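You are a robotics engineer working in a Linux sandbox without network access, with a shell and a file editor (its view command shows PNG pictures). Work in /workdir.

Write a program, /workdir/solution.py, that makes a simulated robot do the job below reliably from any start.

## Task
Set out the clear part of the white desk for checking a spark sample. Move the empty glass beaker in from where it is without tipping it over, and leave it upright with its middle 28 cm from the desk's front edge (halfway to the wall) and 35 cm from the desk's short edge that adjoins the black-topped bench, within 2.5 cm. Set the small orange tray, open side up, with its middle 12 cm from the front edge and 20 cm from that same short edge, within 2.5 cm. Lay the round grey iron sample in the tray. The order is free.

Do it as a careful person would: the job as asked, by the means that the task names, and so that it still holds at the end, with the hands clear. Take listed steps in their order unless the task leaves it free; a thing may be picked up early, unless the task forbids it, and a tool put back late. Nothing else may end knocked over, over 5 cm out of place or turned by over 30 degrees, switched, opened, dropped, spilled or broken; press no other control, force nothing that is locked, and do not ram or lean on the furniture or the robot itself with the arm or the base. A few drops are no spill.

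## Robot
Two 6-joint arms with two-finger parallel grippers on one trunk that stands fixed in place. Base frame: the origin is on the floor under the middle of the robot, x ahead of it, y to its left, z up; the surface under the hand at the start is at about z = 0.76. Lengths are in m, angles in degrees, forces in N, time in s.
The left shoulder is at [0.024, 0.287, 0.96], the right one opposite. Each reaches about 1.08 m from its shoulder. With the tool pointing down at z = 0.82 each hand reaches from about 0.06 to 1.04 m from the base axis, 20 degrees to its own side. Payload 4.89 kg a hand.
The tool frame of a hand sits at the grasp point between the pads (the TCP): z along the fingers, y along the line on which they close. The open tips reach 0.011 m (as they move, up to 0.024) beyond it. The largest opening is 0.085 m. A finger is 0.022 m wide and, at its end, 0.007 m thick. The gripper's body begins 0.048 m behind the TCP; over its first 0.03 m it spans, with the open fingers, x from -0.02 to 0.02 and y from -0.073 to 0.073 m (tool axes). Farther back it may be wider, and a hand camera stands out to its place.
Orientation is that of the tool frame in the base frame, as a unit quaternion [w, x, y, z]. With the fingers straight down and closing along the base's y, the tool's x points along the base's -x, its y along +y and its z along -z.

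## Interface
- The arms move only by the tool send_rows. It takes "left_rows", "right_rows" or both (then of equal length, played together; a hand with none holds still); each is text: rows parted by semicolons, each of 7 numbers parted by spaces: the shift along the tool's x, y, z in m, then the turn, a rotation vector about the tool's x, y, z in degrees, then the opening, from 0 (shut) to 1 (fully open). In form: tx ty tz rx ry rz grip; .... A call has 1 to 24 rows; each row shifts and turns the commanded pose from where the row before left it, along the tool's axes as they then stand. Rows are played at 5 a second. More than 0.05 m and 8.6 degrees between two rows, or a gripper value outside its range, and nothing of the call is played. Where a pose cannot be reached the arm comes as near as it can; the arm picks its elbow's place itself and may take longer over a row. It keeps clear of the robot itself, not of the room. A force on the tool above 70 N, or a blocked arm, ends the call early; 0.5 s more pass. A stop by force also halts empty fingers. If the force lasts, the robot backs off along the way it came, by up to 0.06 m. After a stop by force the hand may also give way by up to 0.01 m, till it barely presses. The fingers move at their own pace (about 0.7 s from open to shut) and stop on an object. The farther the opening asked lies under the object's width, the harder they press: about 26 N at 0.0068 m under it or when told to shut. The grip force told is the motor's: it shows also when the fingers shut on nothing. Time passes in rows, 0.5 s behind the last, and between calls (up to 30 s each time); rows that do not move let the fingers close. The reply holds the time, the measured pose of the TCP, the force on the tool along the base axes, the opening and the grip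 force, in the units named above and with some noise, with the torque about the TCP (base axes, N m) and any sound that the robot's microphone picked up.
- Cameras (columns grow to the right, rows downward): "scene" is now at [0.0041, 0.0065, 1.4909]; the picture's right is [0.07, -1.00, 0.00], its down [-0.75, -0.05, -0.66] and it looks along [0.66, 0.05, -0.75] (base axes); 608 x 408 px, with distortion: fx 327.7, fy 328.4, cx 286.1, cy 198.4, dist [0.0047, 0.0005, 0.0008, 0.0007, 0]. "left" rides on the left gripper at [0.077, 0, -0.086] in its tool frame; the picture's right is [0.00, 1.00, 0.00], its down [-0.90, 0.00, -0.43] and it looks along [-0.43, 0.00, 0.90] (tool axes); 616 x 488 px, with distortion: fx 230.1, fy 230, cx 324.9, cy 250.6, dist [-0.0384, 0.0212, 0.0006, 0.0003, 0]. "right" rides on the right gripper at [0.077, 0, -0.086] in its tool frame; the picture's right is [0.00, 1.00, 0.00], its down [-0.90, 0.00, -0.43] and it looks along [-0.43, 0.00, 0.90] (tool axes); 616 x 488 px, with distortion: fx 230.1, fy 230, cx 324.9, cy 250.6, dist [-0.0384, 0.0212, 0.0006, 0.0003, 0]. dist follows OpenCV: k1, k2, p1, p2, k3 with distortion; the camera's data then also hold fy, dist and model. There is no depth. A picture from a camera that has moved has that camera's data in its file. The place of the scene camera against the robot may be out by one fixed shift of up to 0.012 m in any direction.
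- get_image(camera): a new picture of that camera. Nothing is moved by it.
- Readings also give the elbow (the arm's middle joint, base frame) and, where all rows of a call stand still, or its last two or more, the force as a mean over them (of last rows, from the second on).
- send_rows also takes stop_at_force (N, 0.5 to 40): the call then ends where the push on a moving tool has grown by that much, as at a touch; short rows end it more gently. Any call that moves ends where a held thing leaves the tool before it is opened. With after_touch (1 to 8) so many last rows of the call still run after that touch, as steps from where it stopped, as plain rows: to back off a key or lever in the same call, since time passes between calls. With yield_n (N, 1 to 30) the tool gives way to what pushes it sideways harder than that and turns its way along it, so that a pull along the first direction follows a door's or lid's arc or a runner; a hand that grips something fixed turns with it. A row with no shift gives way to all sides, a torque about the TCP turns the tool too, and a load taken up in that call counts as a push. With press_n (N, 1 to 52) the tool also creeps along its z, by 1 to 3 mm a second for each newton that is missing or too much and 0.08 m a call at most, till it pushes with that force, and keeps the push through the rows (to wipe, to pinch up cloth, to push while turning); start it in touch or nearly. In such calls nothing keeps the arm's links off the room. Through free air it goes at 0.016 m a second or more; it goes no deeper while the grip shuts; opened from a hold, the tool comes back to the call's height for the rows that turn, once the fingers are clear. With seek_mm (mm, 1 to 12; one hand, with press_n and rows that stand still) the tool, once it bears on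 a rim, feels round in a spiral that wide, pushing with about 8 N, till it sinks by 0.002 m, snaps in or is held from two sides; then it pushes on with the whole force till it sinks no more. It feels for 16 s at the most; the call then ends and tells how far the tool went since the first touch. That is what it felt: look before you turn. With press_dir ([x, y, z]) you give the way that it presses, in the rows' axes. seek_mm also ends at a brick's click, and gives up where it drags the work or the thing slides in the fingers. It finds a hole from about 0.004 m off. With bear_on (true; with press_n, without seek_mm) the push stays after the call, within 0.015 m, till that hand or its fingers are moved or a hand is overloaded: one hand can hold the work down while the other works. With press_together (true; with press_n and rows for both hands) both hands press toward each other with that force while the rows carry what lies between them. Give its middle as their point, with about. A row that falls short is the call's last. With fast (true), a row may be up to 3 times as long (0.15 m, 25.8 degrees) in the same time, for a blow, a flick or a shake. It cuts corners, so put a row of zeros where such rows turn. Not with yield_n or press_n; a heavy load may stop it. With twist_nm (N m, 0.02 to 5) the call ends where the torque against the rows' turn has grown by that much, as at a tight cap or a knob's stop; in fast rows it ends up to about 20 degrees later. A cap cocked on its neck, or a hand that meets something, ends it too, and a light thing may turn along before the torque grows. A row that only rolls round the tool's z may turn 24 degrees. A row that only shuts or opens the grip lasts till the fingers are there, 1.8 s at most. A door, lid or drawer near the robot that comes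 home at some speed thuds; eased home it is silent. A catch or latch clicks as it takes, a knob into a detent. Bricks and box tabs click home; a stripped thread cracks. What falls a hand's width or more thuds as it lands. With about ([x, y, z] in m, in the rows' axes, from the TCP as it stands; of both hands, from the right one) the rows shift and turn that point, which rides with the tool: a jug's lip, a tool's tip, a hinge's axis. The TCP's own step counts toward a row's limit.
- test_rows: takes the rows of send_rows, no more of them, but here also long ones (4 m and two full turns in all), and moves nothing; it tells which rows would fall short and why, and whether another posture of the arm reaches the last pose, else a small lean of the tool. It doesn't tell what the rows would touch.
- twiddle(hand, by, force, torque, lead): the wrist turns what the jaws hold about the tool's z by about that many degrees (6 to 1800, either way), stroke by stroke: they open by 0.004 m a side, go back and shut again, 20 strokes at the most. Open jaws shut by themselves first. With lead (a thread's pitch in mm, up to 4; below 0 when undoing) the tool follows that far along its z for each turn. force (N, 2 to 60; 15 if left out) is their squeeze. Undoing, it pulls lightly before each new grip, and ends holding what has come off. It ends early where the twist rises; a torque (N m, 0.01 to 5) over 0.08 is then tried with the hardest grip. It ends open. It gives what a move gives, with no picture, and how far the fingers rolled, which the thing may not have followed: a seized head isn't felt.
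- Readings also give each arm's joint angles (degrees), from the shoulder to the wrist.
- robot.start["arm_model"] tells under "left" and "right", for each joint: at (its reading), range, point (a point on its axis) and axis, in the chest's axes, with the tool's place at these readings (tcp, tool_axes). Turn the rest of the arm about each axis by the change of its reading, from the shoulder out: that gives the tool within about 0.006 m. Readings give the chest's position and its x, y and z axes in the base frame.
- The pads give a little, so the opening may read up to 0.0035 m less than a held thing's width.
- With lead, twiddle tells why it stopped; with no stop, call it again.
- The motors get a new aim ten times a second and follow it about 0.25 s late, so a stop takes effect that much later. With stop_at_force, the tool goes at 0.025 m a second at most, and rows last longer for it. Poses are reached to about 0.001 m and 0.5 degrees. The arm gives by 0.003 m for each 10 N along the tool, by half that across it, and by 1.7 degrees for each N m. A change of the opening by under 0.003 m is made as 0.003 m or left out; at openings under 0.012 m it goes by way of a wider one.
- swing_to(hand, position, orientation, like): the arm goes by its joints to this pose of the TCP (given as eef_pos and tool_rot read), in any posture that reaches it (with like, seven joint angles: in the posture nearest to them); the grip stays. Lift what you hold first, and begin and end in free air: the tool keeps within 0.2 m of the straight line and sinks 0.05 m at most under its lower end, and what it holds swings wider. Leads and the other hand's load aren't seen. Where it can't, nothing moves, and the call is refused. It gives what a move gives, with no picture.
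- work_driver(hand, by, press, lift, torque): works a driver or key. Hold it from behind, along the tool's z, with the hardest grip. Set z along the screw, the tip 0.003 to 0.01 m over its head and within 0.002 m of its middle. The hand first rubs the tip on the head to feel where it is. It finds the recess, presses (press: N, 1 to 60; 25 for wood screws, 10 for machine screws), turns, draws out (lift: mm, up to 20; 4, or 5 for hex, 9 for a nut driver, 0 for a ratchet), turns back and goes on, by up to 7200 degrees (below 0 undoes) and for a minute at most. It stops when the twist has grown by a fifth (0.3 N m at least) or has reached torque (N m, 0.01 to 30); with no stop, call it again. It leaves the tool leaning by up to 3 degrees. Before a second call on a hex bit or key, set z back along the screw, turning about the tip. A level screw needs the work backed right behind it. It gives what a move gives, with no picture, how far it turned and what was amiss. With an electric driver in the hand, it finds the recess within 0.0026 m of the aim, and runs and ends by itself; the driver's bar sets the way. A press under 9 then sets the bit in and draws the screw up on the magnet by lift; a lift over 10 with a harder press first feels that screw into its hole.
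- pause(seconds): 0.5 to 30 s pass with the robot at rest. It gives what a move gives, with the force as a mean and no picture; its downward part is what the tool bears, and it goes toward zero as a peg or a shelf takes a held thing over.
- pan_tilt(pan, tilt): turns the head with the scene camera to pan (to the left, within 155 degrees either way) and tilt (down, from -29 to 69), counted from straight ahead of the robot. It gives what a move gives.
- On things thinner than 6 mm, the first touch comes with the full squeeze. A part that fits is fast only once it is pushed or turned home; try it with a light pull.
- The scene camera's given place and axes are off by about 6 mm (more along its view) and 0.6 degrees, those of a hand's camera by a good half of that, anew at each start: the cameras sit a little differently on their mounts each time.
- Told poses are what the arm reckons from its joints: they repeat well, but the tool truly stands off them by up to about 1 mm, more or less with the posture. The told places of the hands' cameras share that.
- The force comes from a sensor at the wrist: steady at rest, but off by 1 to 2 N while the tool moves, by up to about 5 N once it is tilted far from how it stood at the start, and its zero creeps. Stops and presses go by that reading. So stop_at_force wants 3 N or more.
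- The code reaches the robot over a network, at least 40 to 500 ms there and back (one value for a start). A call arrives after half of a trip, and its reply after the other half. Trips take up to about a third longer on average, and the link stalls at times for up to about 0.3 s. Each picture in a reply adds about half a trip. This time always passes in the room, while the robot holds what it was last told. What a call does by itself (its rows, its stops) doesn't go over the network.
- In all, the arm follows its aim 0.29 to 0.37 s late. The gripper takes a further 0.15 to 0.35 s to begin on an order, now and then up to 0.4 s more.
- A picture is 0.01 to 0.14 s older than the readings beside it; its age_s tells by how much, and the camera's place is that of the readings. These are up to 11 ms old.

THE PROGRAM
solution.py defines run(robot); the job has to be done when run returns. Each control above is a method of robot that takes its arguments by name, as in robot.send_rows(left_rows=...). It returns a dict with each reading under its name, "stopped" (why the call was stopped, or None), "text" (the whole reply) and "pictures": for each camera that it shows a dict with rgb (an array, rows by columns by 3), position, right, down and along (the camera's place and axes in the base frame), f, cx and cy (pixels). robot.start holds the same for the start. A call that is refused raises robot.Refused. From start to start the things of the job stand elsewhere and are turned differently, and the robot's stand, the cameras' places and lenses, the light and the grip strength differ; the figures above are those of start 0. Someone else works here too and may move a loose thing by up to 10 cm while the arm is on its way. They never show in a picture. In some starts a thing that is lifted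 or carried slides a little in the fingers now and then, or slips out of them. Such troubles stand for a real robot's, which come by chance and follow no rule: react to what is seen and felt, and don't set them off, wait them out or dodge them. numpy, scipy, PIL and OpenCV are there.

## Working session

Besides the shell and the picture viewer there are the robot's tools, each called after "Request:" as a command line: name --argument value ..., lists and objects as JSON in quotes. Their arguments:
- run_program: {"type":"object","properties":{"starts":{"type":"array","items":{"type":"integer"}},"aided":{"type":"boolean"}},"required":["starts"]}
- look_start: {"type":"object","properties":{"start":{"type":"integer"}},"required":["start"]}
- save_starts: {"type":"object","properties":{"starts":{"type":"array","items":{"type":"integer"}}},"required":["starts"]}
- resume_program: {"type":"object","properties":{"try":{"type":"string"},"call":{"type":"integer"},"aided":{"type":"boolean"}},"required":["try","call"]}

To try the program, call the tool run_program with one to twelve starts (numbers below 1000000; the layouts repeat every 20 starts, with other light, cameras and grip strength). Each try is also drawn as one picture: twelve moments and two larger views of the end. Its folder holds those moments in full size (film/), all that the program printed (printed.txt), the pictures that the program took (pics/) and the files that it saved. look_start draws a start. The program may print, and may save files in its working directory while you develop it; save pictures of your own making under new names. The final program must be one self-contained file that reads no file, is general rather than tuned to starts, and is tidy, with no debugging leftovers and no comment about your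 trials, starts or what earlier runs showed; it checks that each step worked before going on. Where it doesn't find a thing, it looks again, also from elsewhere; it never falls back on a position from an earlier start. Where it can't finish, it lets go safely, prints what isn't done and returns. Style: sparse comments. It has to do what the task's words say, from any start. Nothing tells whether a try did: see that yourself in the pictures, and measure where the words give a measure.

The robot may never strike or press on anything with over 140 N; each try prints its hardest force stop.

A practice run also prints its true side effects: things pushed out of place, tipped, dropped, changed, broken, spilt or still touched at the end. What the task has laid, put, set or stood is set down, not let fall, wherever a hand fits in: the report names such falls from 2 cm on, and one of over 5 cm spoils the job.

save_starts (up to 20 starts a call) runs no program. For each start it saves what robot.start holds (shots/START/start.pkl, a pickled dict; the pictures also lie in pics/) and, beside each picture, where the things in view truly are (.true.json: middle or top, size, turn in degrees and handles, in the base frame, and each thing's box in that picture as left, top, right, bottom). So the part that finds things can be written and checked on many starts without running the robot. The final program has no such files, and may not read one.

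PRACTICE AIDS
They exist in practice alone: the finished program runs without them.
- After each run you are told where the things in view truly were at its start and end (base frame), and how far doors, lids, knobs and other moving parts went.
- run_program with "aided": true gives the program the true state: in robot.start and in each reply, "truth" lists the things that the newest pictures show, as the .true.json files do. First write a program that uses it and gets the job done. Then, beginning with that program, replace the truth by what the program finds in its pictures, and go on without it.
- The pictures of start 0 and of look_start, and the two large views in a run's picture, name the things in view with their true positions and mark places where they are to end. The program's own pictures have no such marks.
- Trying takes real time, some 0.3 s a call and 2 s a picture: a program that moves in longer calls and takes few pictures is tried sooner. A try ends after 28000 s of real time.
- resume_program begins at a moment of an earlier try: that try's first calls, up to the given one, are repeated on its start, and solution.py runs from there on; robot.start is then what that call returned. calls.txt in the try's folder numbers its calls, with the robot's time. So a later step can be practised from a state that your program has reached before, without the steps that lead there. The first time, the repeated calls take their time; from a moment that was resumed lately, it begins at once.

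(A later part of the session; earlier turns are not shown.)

View /tmp/m_scene0.png

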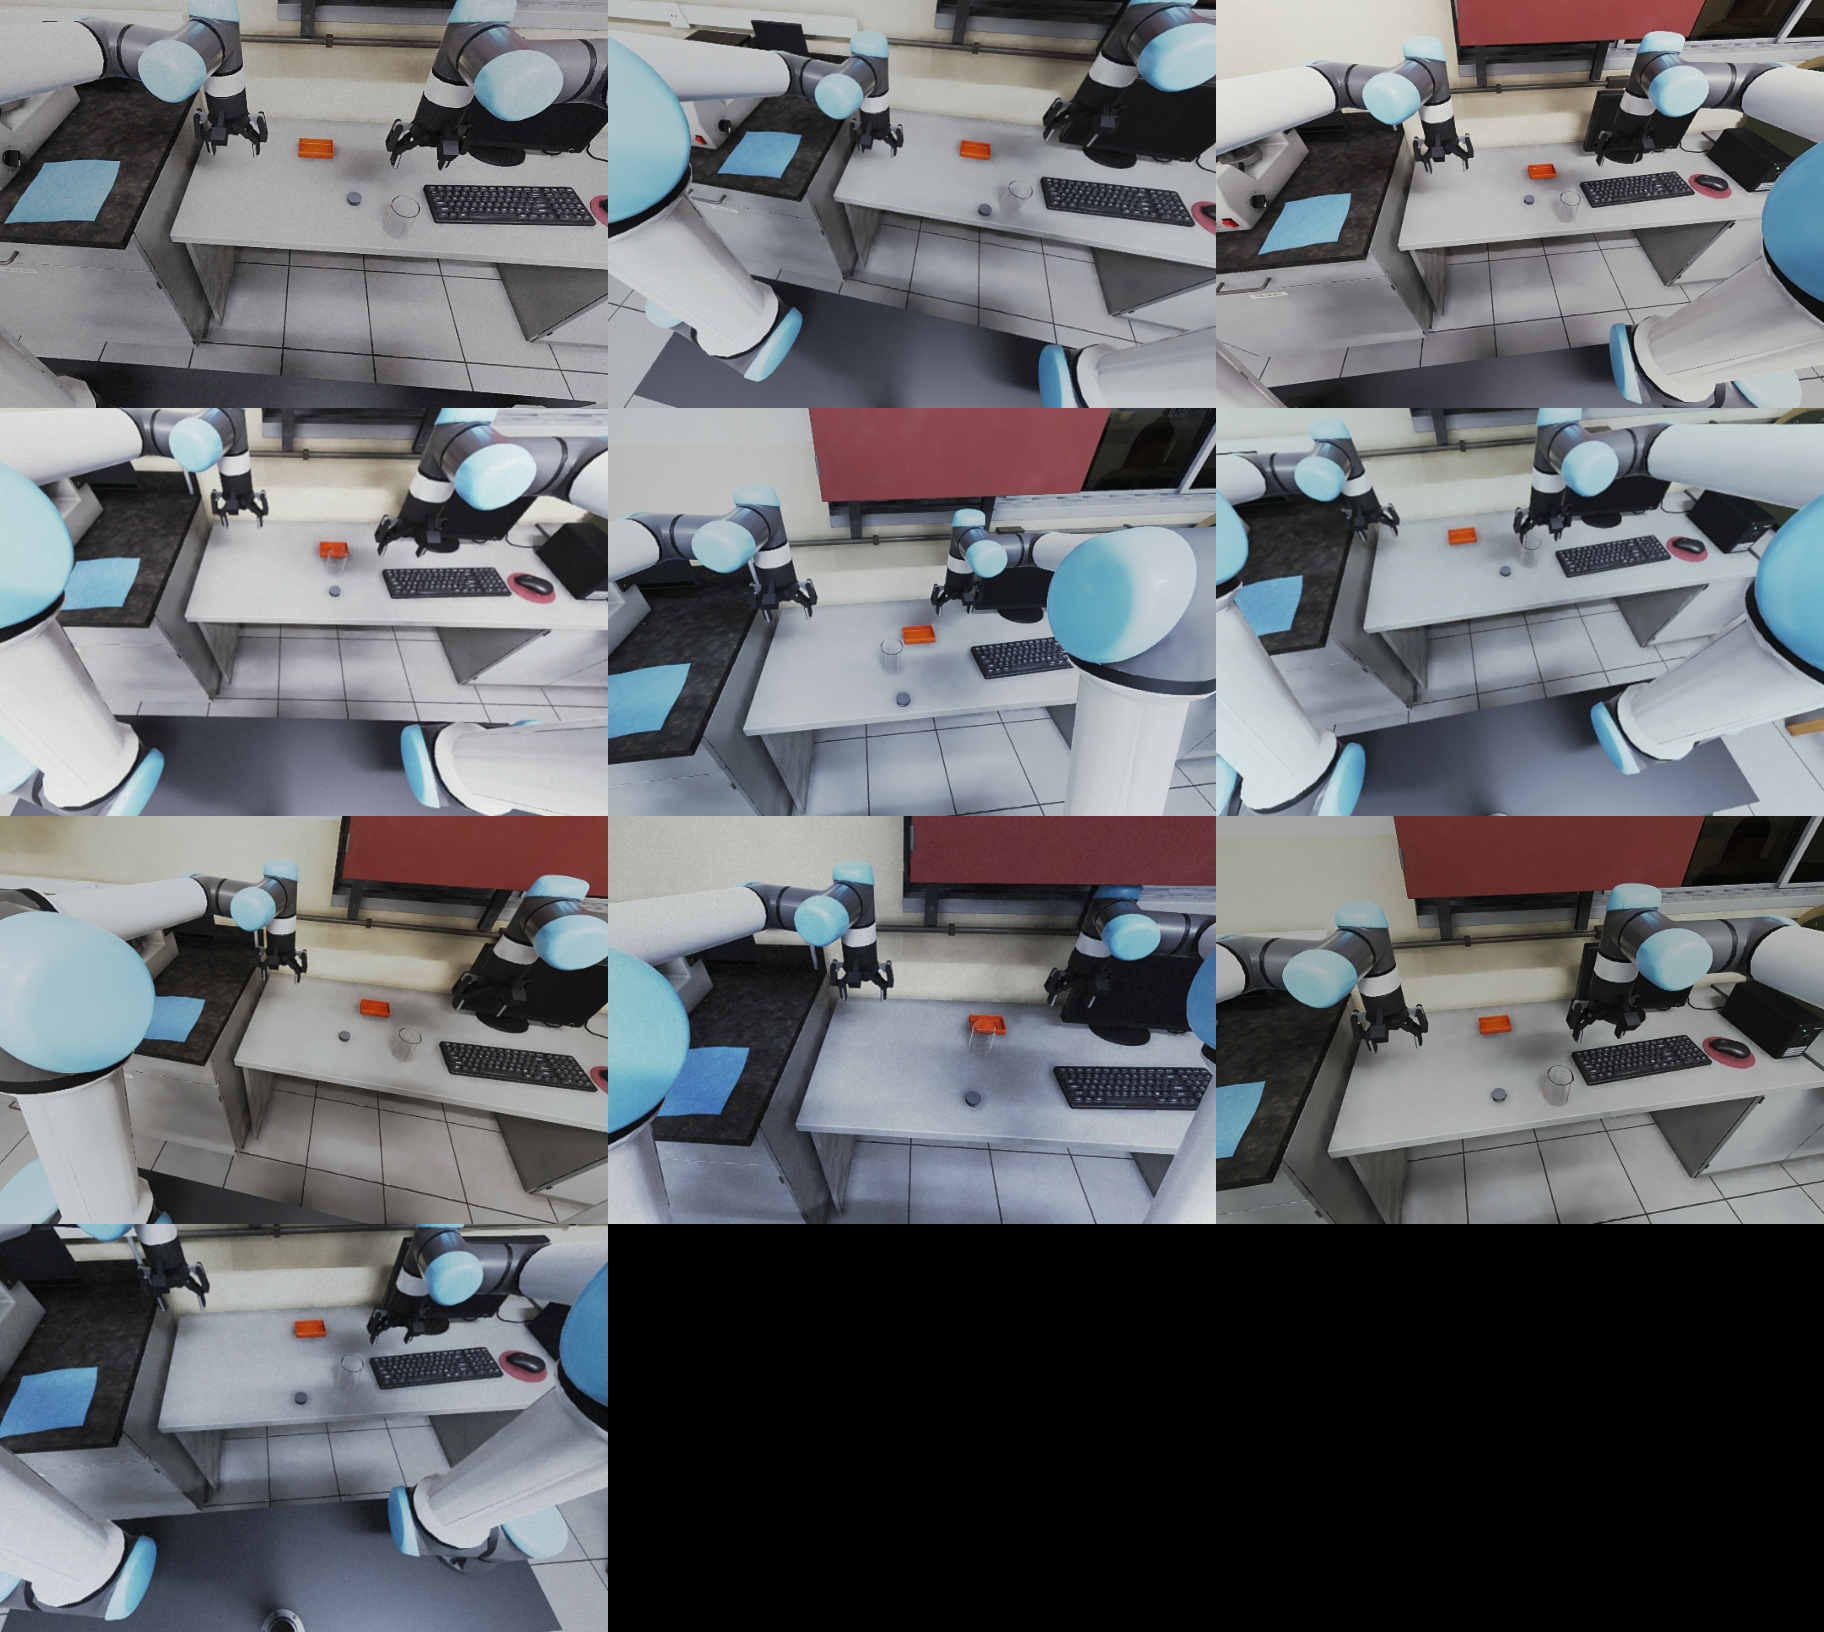

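View /tmp/m_scene1.png

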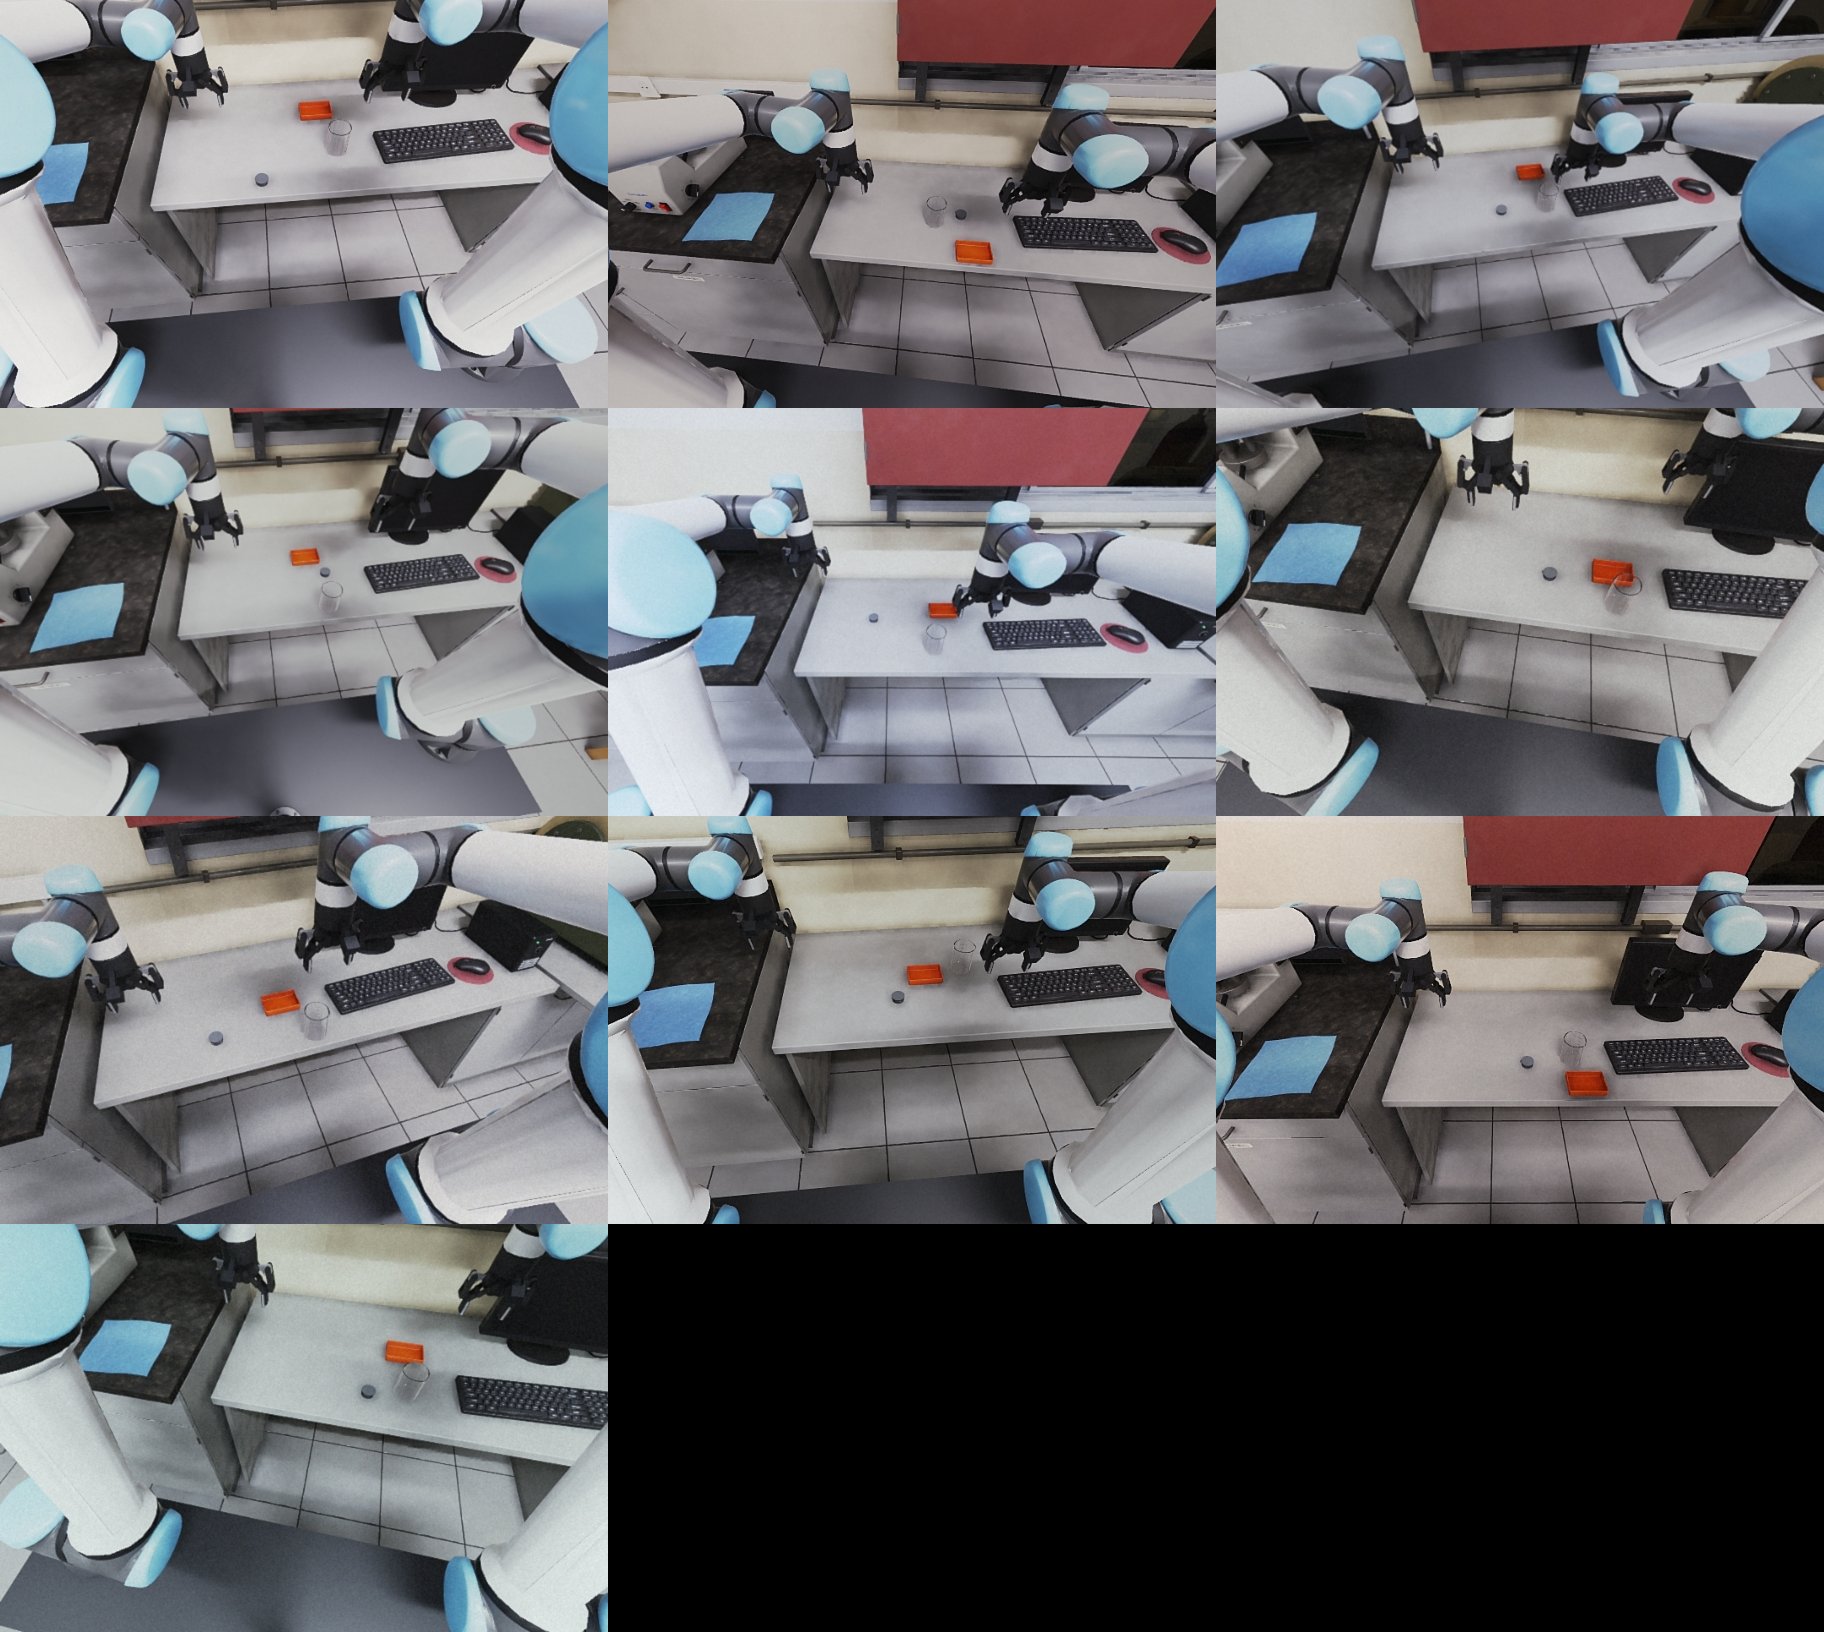

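```bash
cd /workdir; python3 -c "
from PIL import Image
for c in ['right','left']:
  for k in range(2):
    ims=[Image.open(f'shots/{s}/pics/000_{c}.png') for s in range(k*9,k*9+9)]
    w,h=ims[0].size
    M=Image.new('RGB',(w*3,h*3))
    for i,im in enumerate(ims): M.paste(im,((i%3)*w,(i//3)*h))
    M.save(f'/tmp/m_{c}{k}.png')
import pickle
for s in range(20):
    d=pickle.load(open(f'shots/{s}/start.pkl','rb'))
    print(s,[(c,p['rgb'].shape,p['f'],p['cx'],p['cy'],list(p['dist'][:2])) for c,p in d['pictures'].items() if c!='left'], d['pictures']['scene']['position'])
"
```

```text
0 [('scene', (408, 608, 3), 327.7, 286.1, 198.4, [np.float64(0.0047), np.float64(0.0005)]), ('right', (488, 616, 3), 230.1, 324.9, 250.6, [np.float64(-0.0384), np.float64(0.0212)])] [0.0041 0.0065 1.4909]
1 [('scene', (408, 608, 3), 254.9, 286.1, 198.4, [np.float64(0.0047), np.float64(0.0005)]), ('right', (488, 616, 3), 230.1, 324.9, 250.6, [np.float64(-0.0384), np.float64(0.0212)])] [-0.0031  0.0181  1.484 ]
2 [('scene', (408, 608, 3), 253.6, 286.1, 198.4, [np.float64(0.0047), np.float64(0.0005)]), ('right', (488, 616, 3), 230.1, 324.9, 250.6, [np.float64(-0.0384), np.float64(0.0212)])] [ 0.0075 -0.01    1.4966]
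3 [('scene', (408, 608, 3), 253.6, 286.1, 198.4, [np.float64(0.0047), np.float64(0.0005)]), ('right', (488, 616, 3), 230.1, 324.9, 250.6, [np.float64(-0.0384), np.float64(0.0212)])] [-4.0000e-04  1.6000e-03  1.4848e+00]
4 [('scene', (408, 608, 3), 288.1, 286.1, 198.4, [np.float64(0.0047), np.float64(0.0005)]), ('right', (488, 616, 3), 230.1, 324.9, 250.6, [np.float64(-0.0384), np.float64(0.0212)])] [ 0.0146 -0.011   1.5101]
5 [('scene', (408, 608, 3), 253.6, 286.1, 198.4, [np.float64(0.0047), np.float64(0.0005)]), ('right', (488, 616, 3), 230.1, 324.9, 250.6, [np.float64(-0.0384), np.float64(0.0212)])] [-0.0041 -0.015   1.482 ]
6 [('scene', (408, 608, 3), 264.8, 286.1, 198.4, [np.float64(0.0047), np.float64(0.0005)]), ('right', (488, 616, 3), 230.1, 324.9, 250.6, [np.float64(-0.0384), np.float64(0.0212)])] [0.0088 0.0194 1.5012]
7 [('scene', (408, 608, 3), 311.8, 286.1, 198.4, [np.float64(0.0047), np.float64(0.0005)]), ('right', (488, 616, 3), 230.1, 324.9, 250.6, [np.float64(-0.0384), np.float64(0.0212)])] [0.0127 0.0064 1.5052]
8 [('scene', (408, 608, 3), 304.9, 286.1, 198.4, [np.float64(0.0047), np.float64(0.0005)]), ('right', (488, 616, 3), 230.1, 324.9, 250.6, [np.float64(-0.0384), np.float64(0.0212)])] [ 0.0139 -0.0165  1.5102]
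9 [('scene', (408, 608, 3), 267.1, 286.1, 198.4, [np.float64(0.0047), np.float64(0.0005)]), ('right', (488, 616, 3), 230.1, 324.9, 250.6, [np.float64(-0.0384), np.float64(0.0212)])] [-0.0083 -0.0064  1.4764]
10 [('scene', (408, 608, 3), 294.0, 286.1, 198.4, [np.float64(0.0047), np.float64(0.0005)]), ('right', (488, 616, 3), 230.1, 324.9, 250.6, [np.float64(-0.0384), np.float64(0.0212)])] [-0.0045 -0.006   1.4803]
11 [('scene', (408, 608, 3), 258.8, 286.1, 198.4, [np.float64(0.0047), np.float64(0.0005)]), ('right', (488, 616, 3), 230.1, 324.9, 250.6, [np.float64(-0.0384), np.float64(0.0212)])] [0.009  0.0092 1.4988]
12 [('scene', (408, 608, 3), 243.5, 286.1, 198.4, [np.float64(0.0047), np.float64(0.0005)]), ('right', (488, 616, 3), 230.1, 324.9, 250.6, [np.float64(-0.0384), np.float64(0.0212)])] [ 0.0044 -0.0136  1.4924]
13 [('scene', (408, 608, 3), 243.7, 286.1, 198.4, [np.float64(0.0047), np.float64(0.0005)]), ('right', (488, 616, 3), 230.1, 324.9, 250.6, [np.float64(-0.0384), np.float64(0.0212)])] [-0.0027 -0.0109  1.4828]
14 [('scene', (408, 608, 3), 241.5, 286.1, 198.4, [np.float64(0.0047), np.float64(0.0005)]), ('right', (488, 616, 3), 230.1, 324.9, 250.6, [np.float64(-0.0384), np.float64(0.0212)])] [1.1000e-02 3.0000e-04 1.5015e+00]
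15 [('scene', (408, 608, 3), 310.6, 286.1, 198.4, [np.float64(0.0047), np.float64(0.0005)]), ('right', (488, 616, 3), 230.1, 324.9, 250.6, [np.float64(-0.0384), np.float64(0.0212)])] [-0.0066  0.0119  1.4787]
16 [('scene', (408, 608, 3), 310.5, 286.1, 198.4, [np.float64(0.0047), np.float64(0.0005)]), ('right', (488, 616, 3), 230.1, 324.9, 250.6, [np.float64(-0.0384), np.float64(0.0212)])] [ 4.0000e-04 -2.7400e-02  1.4914e+00]
17 [('scene', (408, 608, 3), 314.9, 286.1, 198.4, [np.float64(0.0047), np.float64(0.0005)]), ('right', (488, 616, 3), 230.1, 324.9, 250.6, [np.float64(-0.0384), np.float64(0.0212)])] [ 0.0035 -0.0078  1.4903]
18 [('scene', (408, 608, 3), 287.7, 286.1, 198.4, [np.float64(0.0047), np.float64(0.0005)]), ('right', (488, 616, 3), 230.1, 324.9, 250.6, [np.float64(-0.0384), np.float64(0.0212)])] [ 1.230e-02 -9.000e-04  1.504e+00]
19 [('scene', (408, 608, 3), 299.5, 286.1, 198.4, [np.float64(0.0047), np.float64(0.0005)]), ('right', (488, 616, 3), 230.1, 324.9, 250.6, [np.float64(-0.0384), np.float64(0.0212)])] [-0.0084  0.0176  1.478 ]
```

View /tmp/m_right0.png

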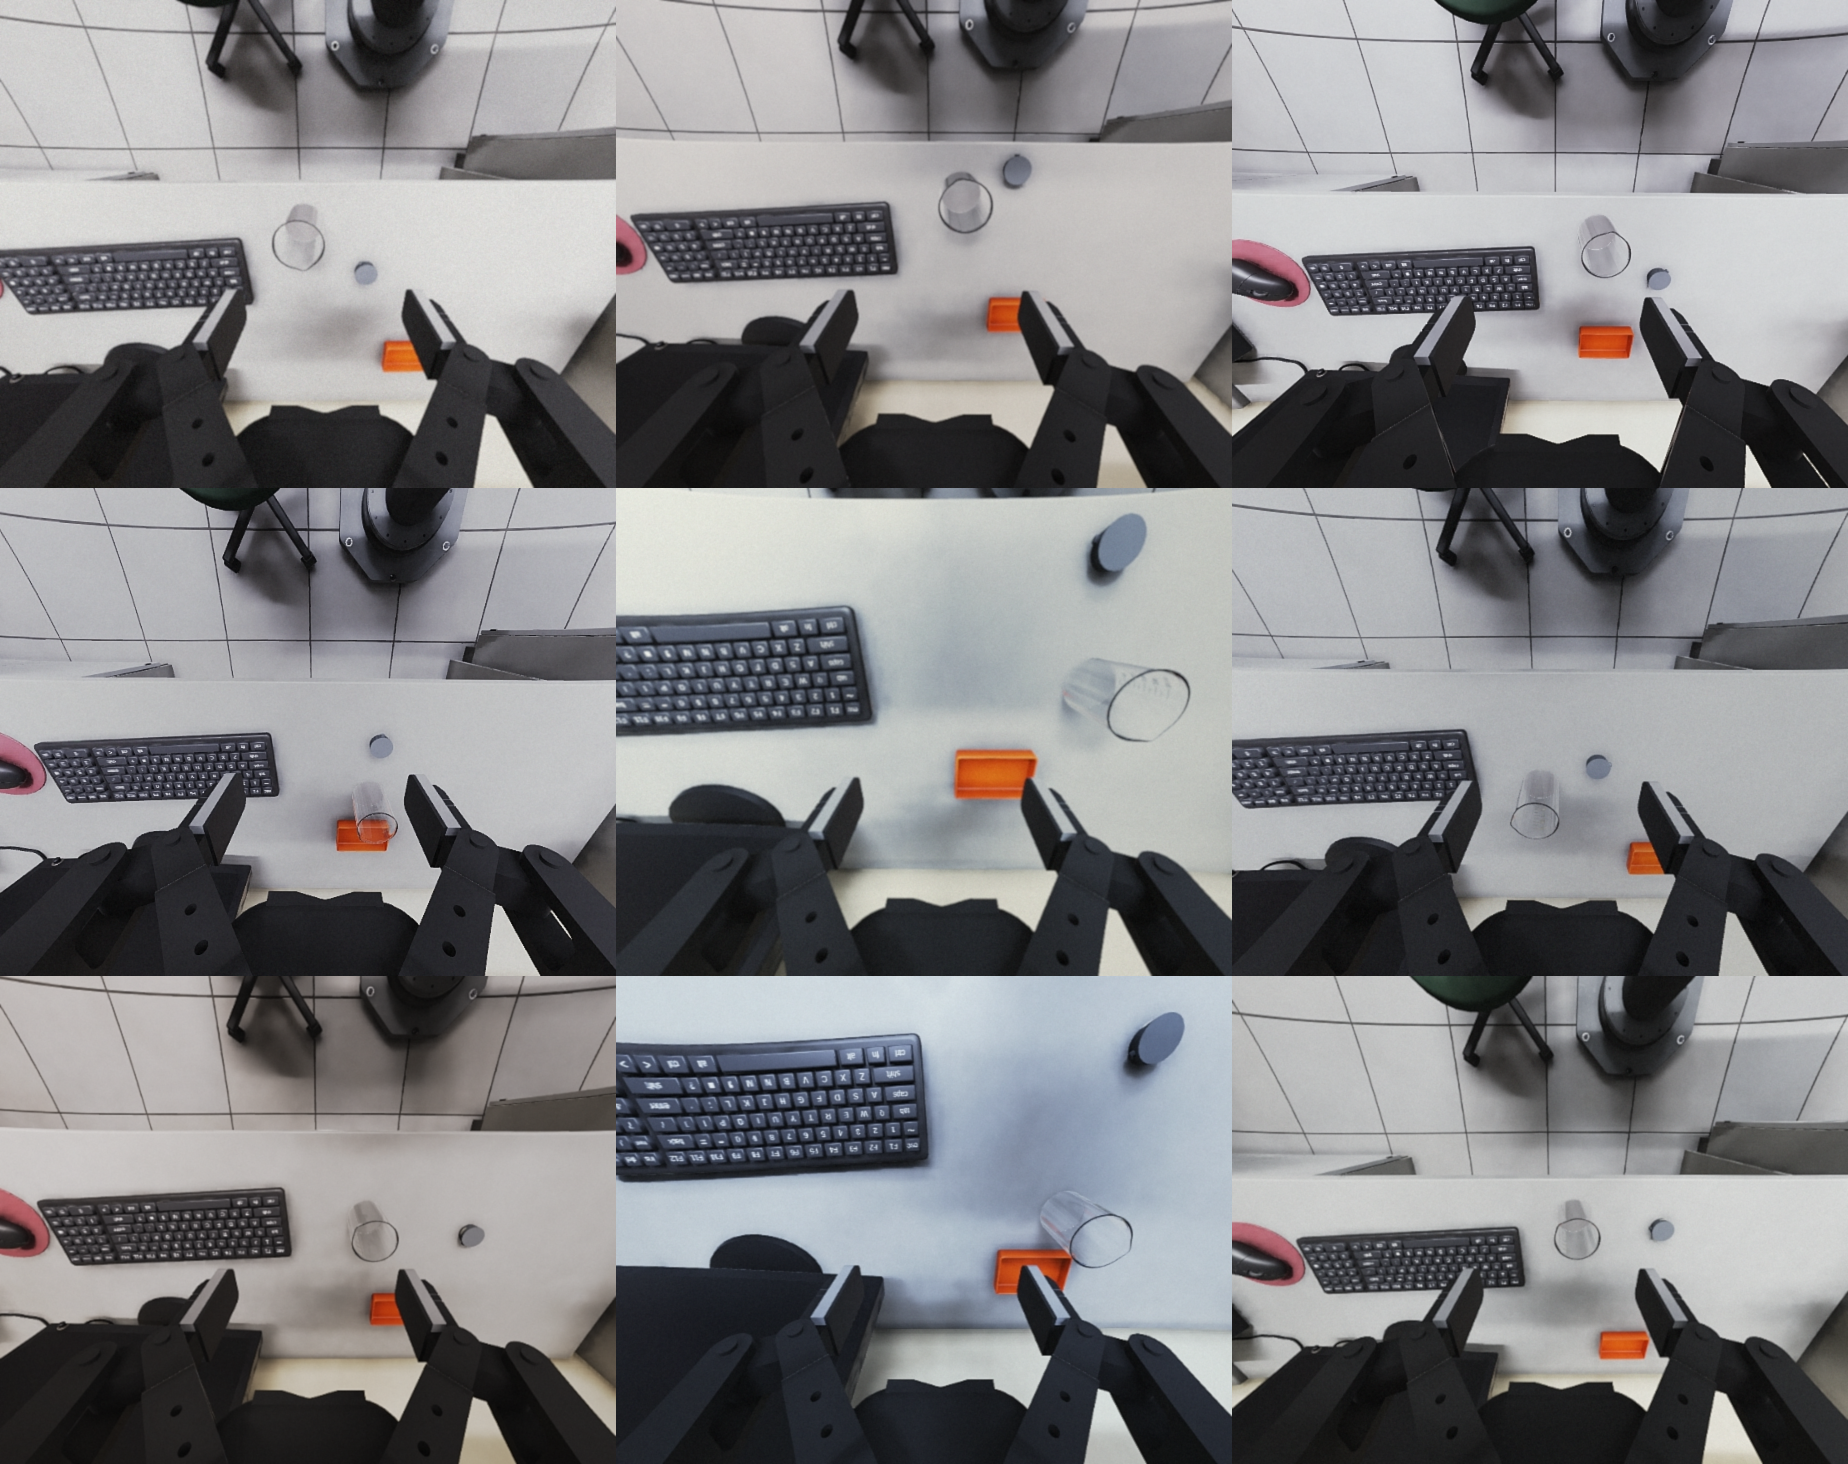

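View /tmp/m_left0.png

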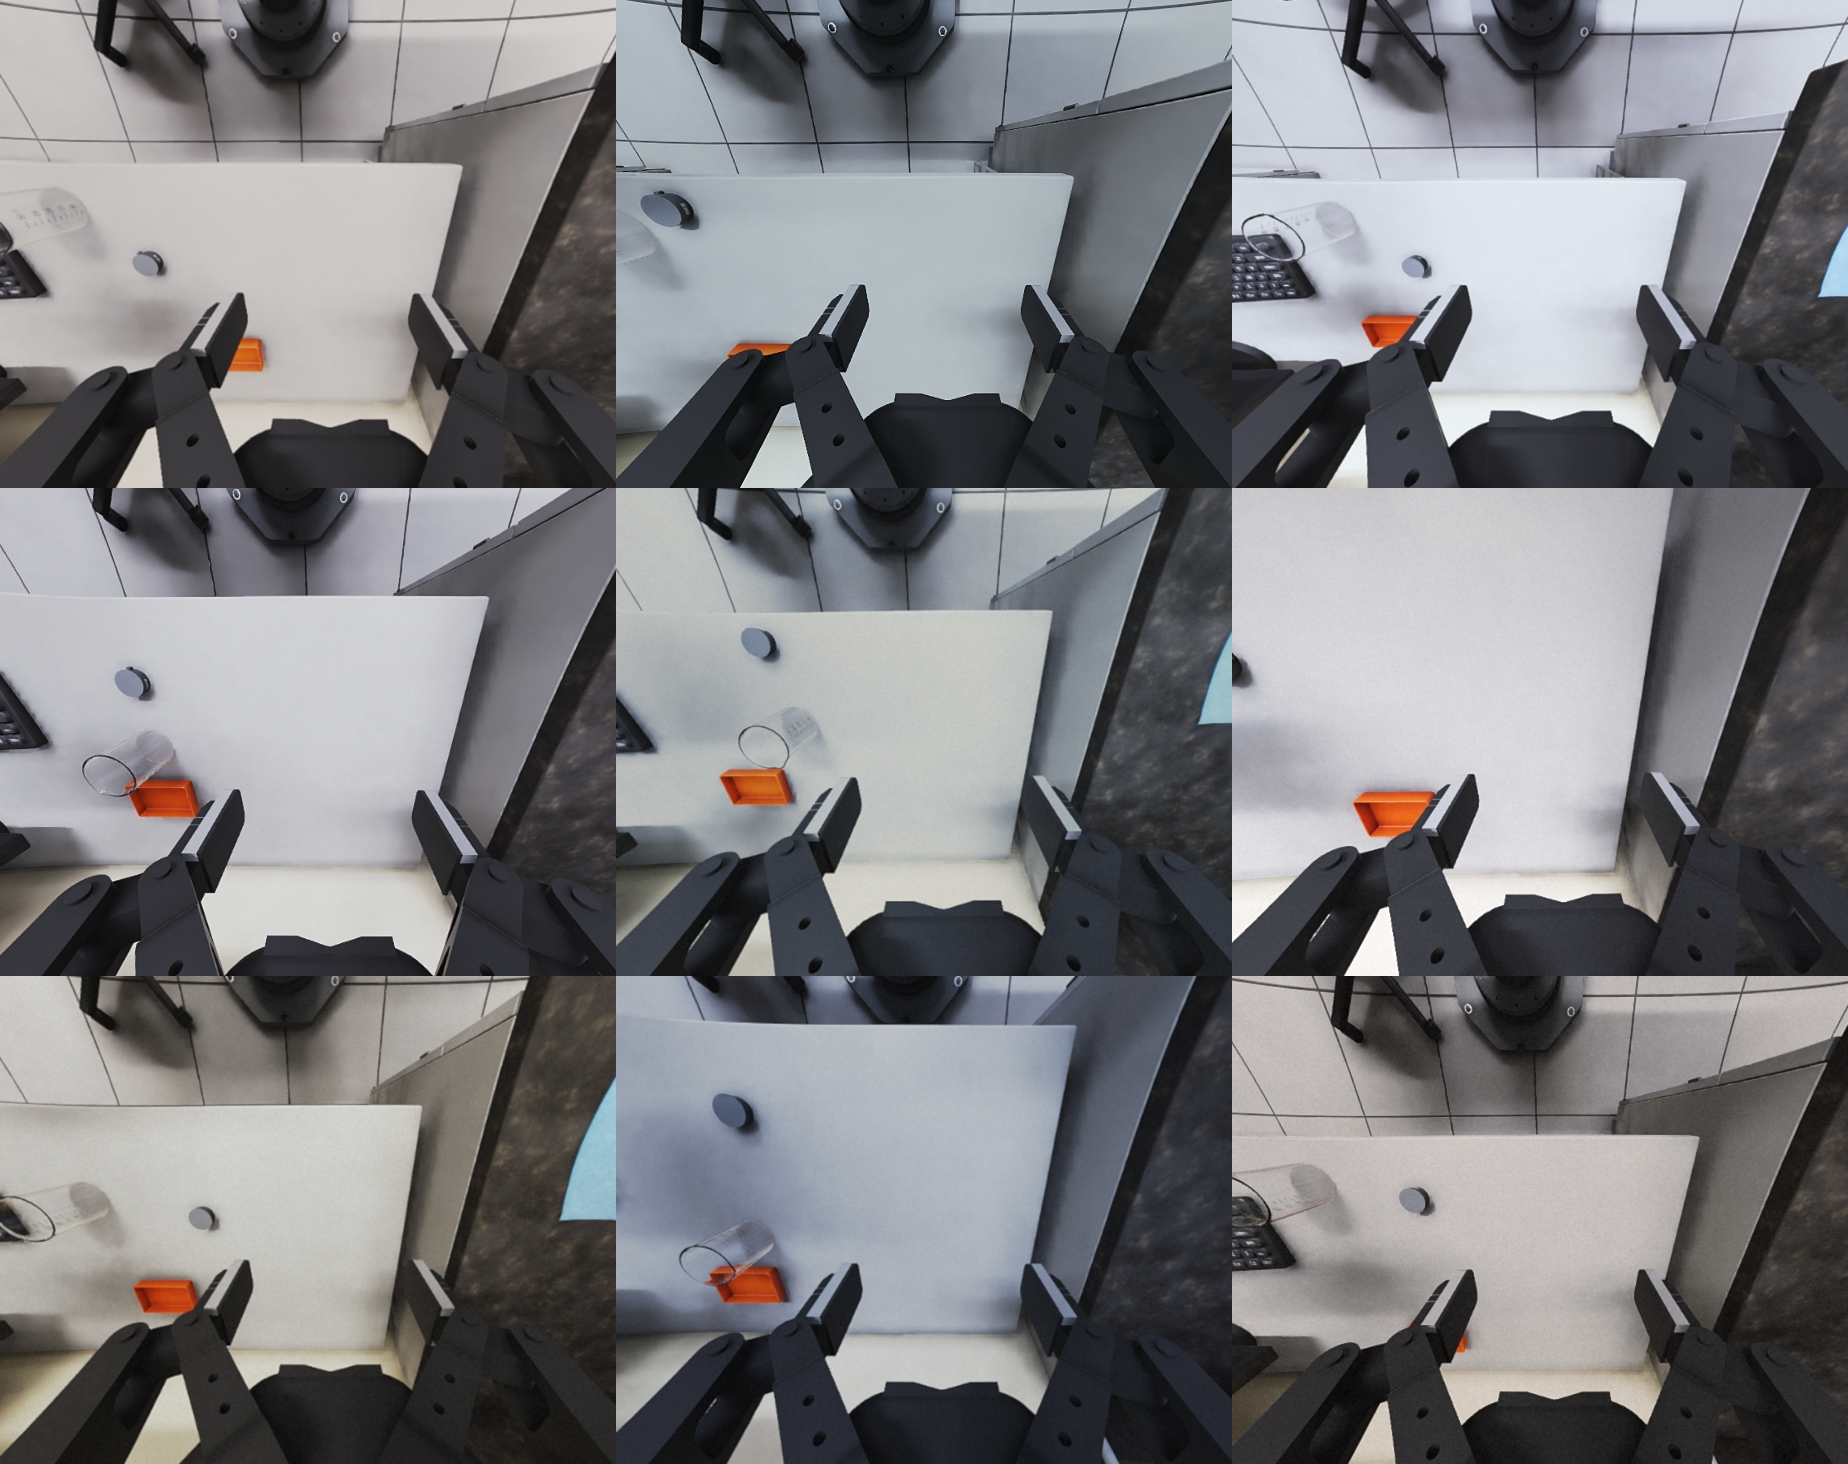

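```bash
cd /workdir; mkdir -p dev; cat > dev/util.py <<'E'
import json,pickle,numpy as np,cv2
from scipy.spatial.transform import Rotation as Rot
def load(s):
    d=pickle.load(open(f'/workdir/shots/{s}/start.pkl','rb'))
    th={}
    for c in ['scene','left','right']:
        for t in json.load(open(f'/workdir/shots/{s}/pics/000_{c}.true.json'))['things']:
            th.setdefault(t['name'],t)
    return d,th
def proj(p,P):
    P=np.asarray(P,float)-p['position']
    z=P@p['along'];x=P@p['right']/z;y=P@p['down']/z
    k1,k2,p1,p2,k3=p['dist'];r2=x*x+y*y;g=1+k1*r2+k2*r2*r2+k3*r2**3
    return np.stack([p['f']*(x*g+2*p1*x*y+p2*(r2+2*x*x))+p['cx'],p['fy']*(y*g+p1*(r2+2*y*y)+2*p2*x*y)+p['cy']],-1)
def R(q): return Rot.from_quat([q[1],q[2],q[3],q[0]]).as_matrix()
E
cat > dev/z1.py <<'E'
from util import *
tiles=[]
for s in range(20):
    d,th=load(s)
    for c in ['right']:
        p=d['pictures'][c];T=R(d[c+'_tool_rot']);t=np.array(d[c+'_eef_pos'])
        print(s,np.round(T.T@(p['position']-t),4),np.round(T.T@p['along'],3))
        if s>=6: continue
        K=5
        row=[]
        for sg in (-1,1):
            pts=np.array([[x,sg*y,z] for x in(-.011,.011) for y in(.0426,.0496) for z in (.011,-.026)])
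            uv=proj(p,pts@T.T+t)
            u0=180 if sg<0 else 390;v0=270
            im=cv2.resize(p['rgb'][v0:v0+120,u0:u0+90],None,fx=K,fy=K,interpolation=cv2.INTER_CUBIC)
            im=(255*(im/255.)**.6).astype(np.uint8)
            for u,v in uv: cv2.circle(im,(int((u-u0+.5)*K),int((v-v0+.5)*K)),3,(255,0,0),-1)
            row.append(im)
        tiles.append(np.hstack(row))
M=np.vstack([np.hstack(tiles[i:i+2]) for i in (0,2)])
cv2.imwrite('/tmp/z.png',M[...,::-1])
E
cd dev; python3 z1.py
```

```text
0 [ 0.0777 -0.0002 -0.0866] [-0.43  -0.     0.903]
1 [ 0.0764  0.001  -0.0866] [-0.43  -0.002  0.903]
2 [ 0.0755 -0.0004 -0.0864] [-0.429  0.001  0.903]
3 [ 0.0765  0.0013 -0.0866] [-0.43  -0.001  0.903]
4 [ 0.0764 -0.0017 -0.0864] [-0.431 -0.001  0.902]
5 [ 0.0773  0.0005 -0.0867] [-0.429 -0.     0.903]
6 [ 0.0766 -0.0014 -0.0864] [-0.43  -0.001  0.903]
7 [ 0.0782  0.0009 -0.0866] [-0.431  0.     0.903]
8 [ 0.0757  0.0001 -0.0864] [-0.432 -0.001  0.902]
9 [ 0.0778  0.0002 -0.0864] [-0.431  0.     0.903]
10 [ 0.0776  0.0001 -0.086 ] [-0.432 -0.001  0.902]
11 [ 0.0768  0.0009 -0.0864] [-0.43   0.001  0.903]
12 [ 0.0771 -0.0009 -0.0866] [-0.43  -0.001  0.903]
13 [ 0.0762 -0.0016 -0.0864] [-0.43  -0.001  0.903]
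14 [ 0.0777 -0.0008 -0.0868] [-0.428  0.001  0.904]
15 [ 0.076  -0.0008 -0.0865] [-0.43   0.003  0.903]
16 [ 0.0755  0.0001 -0.0865] [-0.43  -0.001  0.903]
17 [ 0.0766 -0.0007 -0.0861] [-0.43   0.001  0.903]
18 [ 0.0771  0.0009 -0.0864] [-0.43   0.     0.903]
19 [ 0.0769 -0.0011 -0.0864] [-0.43  -0.001  0.903]
```

View /tmp/z.png

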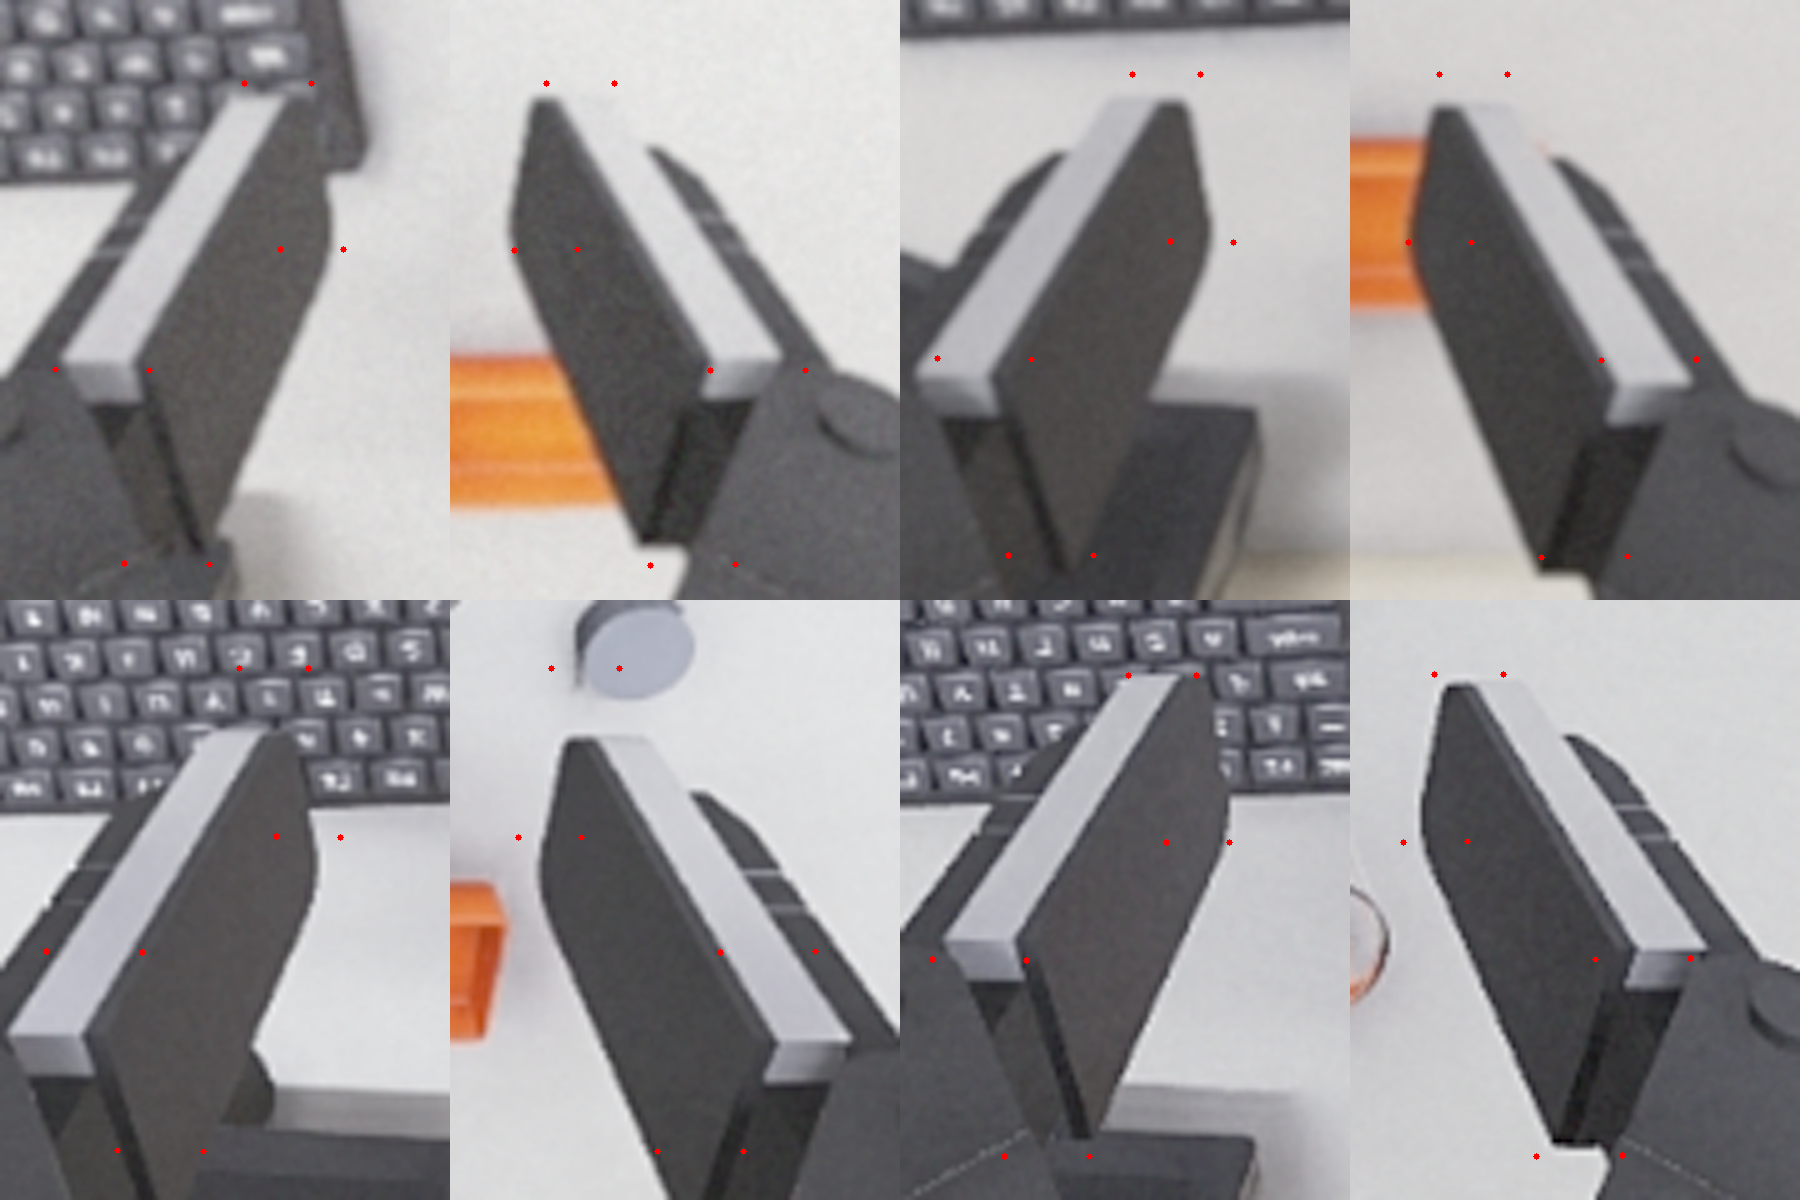

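```bash
cd /workdir; cat > solution.py <<'E'
import numpy as np, pickle, time
from scipy.spatial.transform import Rotation as Rot
def R(q): return Rot.from_quat([q[1],q[2],q[3],q[0]]).as_matrix()
def down(yaw): return Rot.from_euler('z',yaw,degrees=True).as_matrix()@np.diag([-1.,1,-1])
def run(robot):
    st={'r':robot.start}
    log=[]
    def rows(h,p,T,g):
        r=st['r'];p0=np.array(r[h+'_eef_pos']);T0=R(r[h+'_tool_rot'])
        rv=Rot.from_matrix(T0.T@T).as_rotvec();d=np.array(p)-p0
        n=int(max(1,np.ceil(np.linalg.norm(d)/.035),np.ceil(np.degrees(np.linalg.norm(rv))/7)))
        out=[]
        for i in range(n):
            Ti=T0@Rot.from_rotvec(rv*i/n).as_matrix()
            out.append(' '.join('%.5f'%v for v in [*(Ti.T@d/n),*np.degrees(rv/n),g]))
        return ';'.join(out)
    def go(h,p,yaw,g=1,**k):
        t=time.time()
        r=robot.send_rows(**{h+'_rows':rows(h,p,down(yaw),g)},**k);st['r']=r
        print('go',h,p,yaw,'->',r['t'],r[h+'_eef_pos'],r[h+'_tool_rot'],r['stopped'],list(r['pictures']),round(time.time()-t,1))
        log.append(r)
        return r
    def pic(c):
        t=time.time()
        r=robot.get_image(camera=c);log.append(r);print('pic',c,list(r),round(time.time()-t,1))
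        p=r['pictures'][c]
        if c!='scene':
            T=R(st['r'][c+'_tool_rot']);print(T.T@(p['position']-st['r'][c+'_eef_pos']),T.T@p['along'])
        return r
    r=go('left',[.56,.15,1.02],0);print(r['text']);print(list(r))
    print(pic('left')['text'])
    r=robot.pan_tilt(pan=-6,tilt=46);print(r['text'],list(r['pictures']))
    go('left',[.40,.45,1.10],0)
    pic('scene')
    go('right',[.62,-.1,1.02],0);pic('right')
    print(robot.test_rows(right_rows=rows('right',[.93,0,.9],down(0),1))['text'])
    print({k:v for k,v in robot.test_rows(right_rows=rows('right',[.7,0,.9],down(90),1)).items() if k!='text'})
    go('right',[.62,.1,.9],0);pic('right')
    go('right',[.62,.1,.9],90);pic('right')
    go('right',[.62,.1,.9],0);pic('right')
    go('right',[.62,.1,.9],-90);pic('right');pic('scene')
    go('right',[.62,.1,.80],0)
    r=go('right',[.62,.1,.765],0,stop_at_force=5);print(r['text'])
    r=go('right',[.62,.1,.80],0,0);print(r['text'])
    r=go('right',[.62,.1,.80],0,0);print(r['text'])
    r=go('right',[.62,.1,.775],0,0,stop_at_force=5);print(r['text'])
    go('right',[.62,.1,.95],0,1)
    pickle.dump(log,open('log.pkl','wb'))
E
```

```text
(no output)
```

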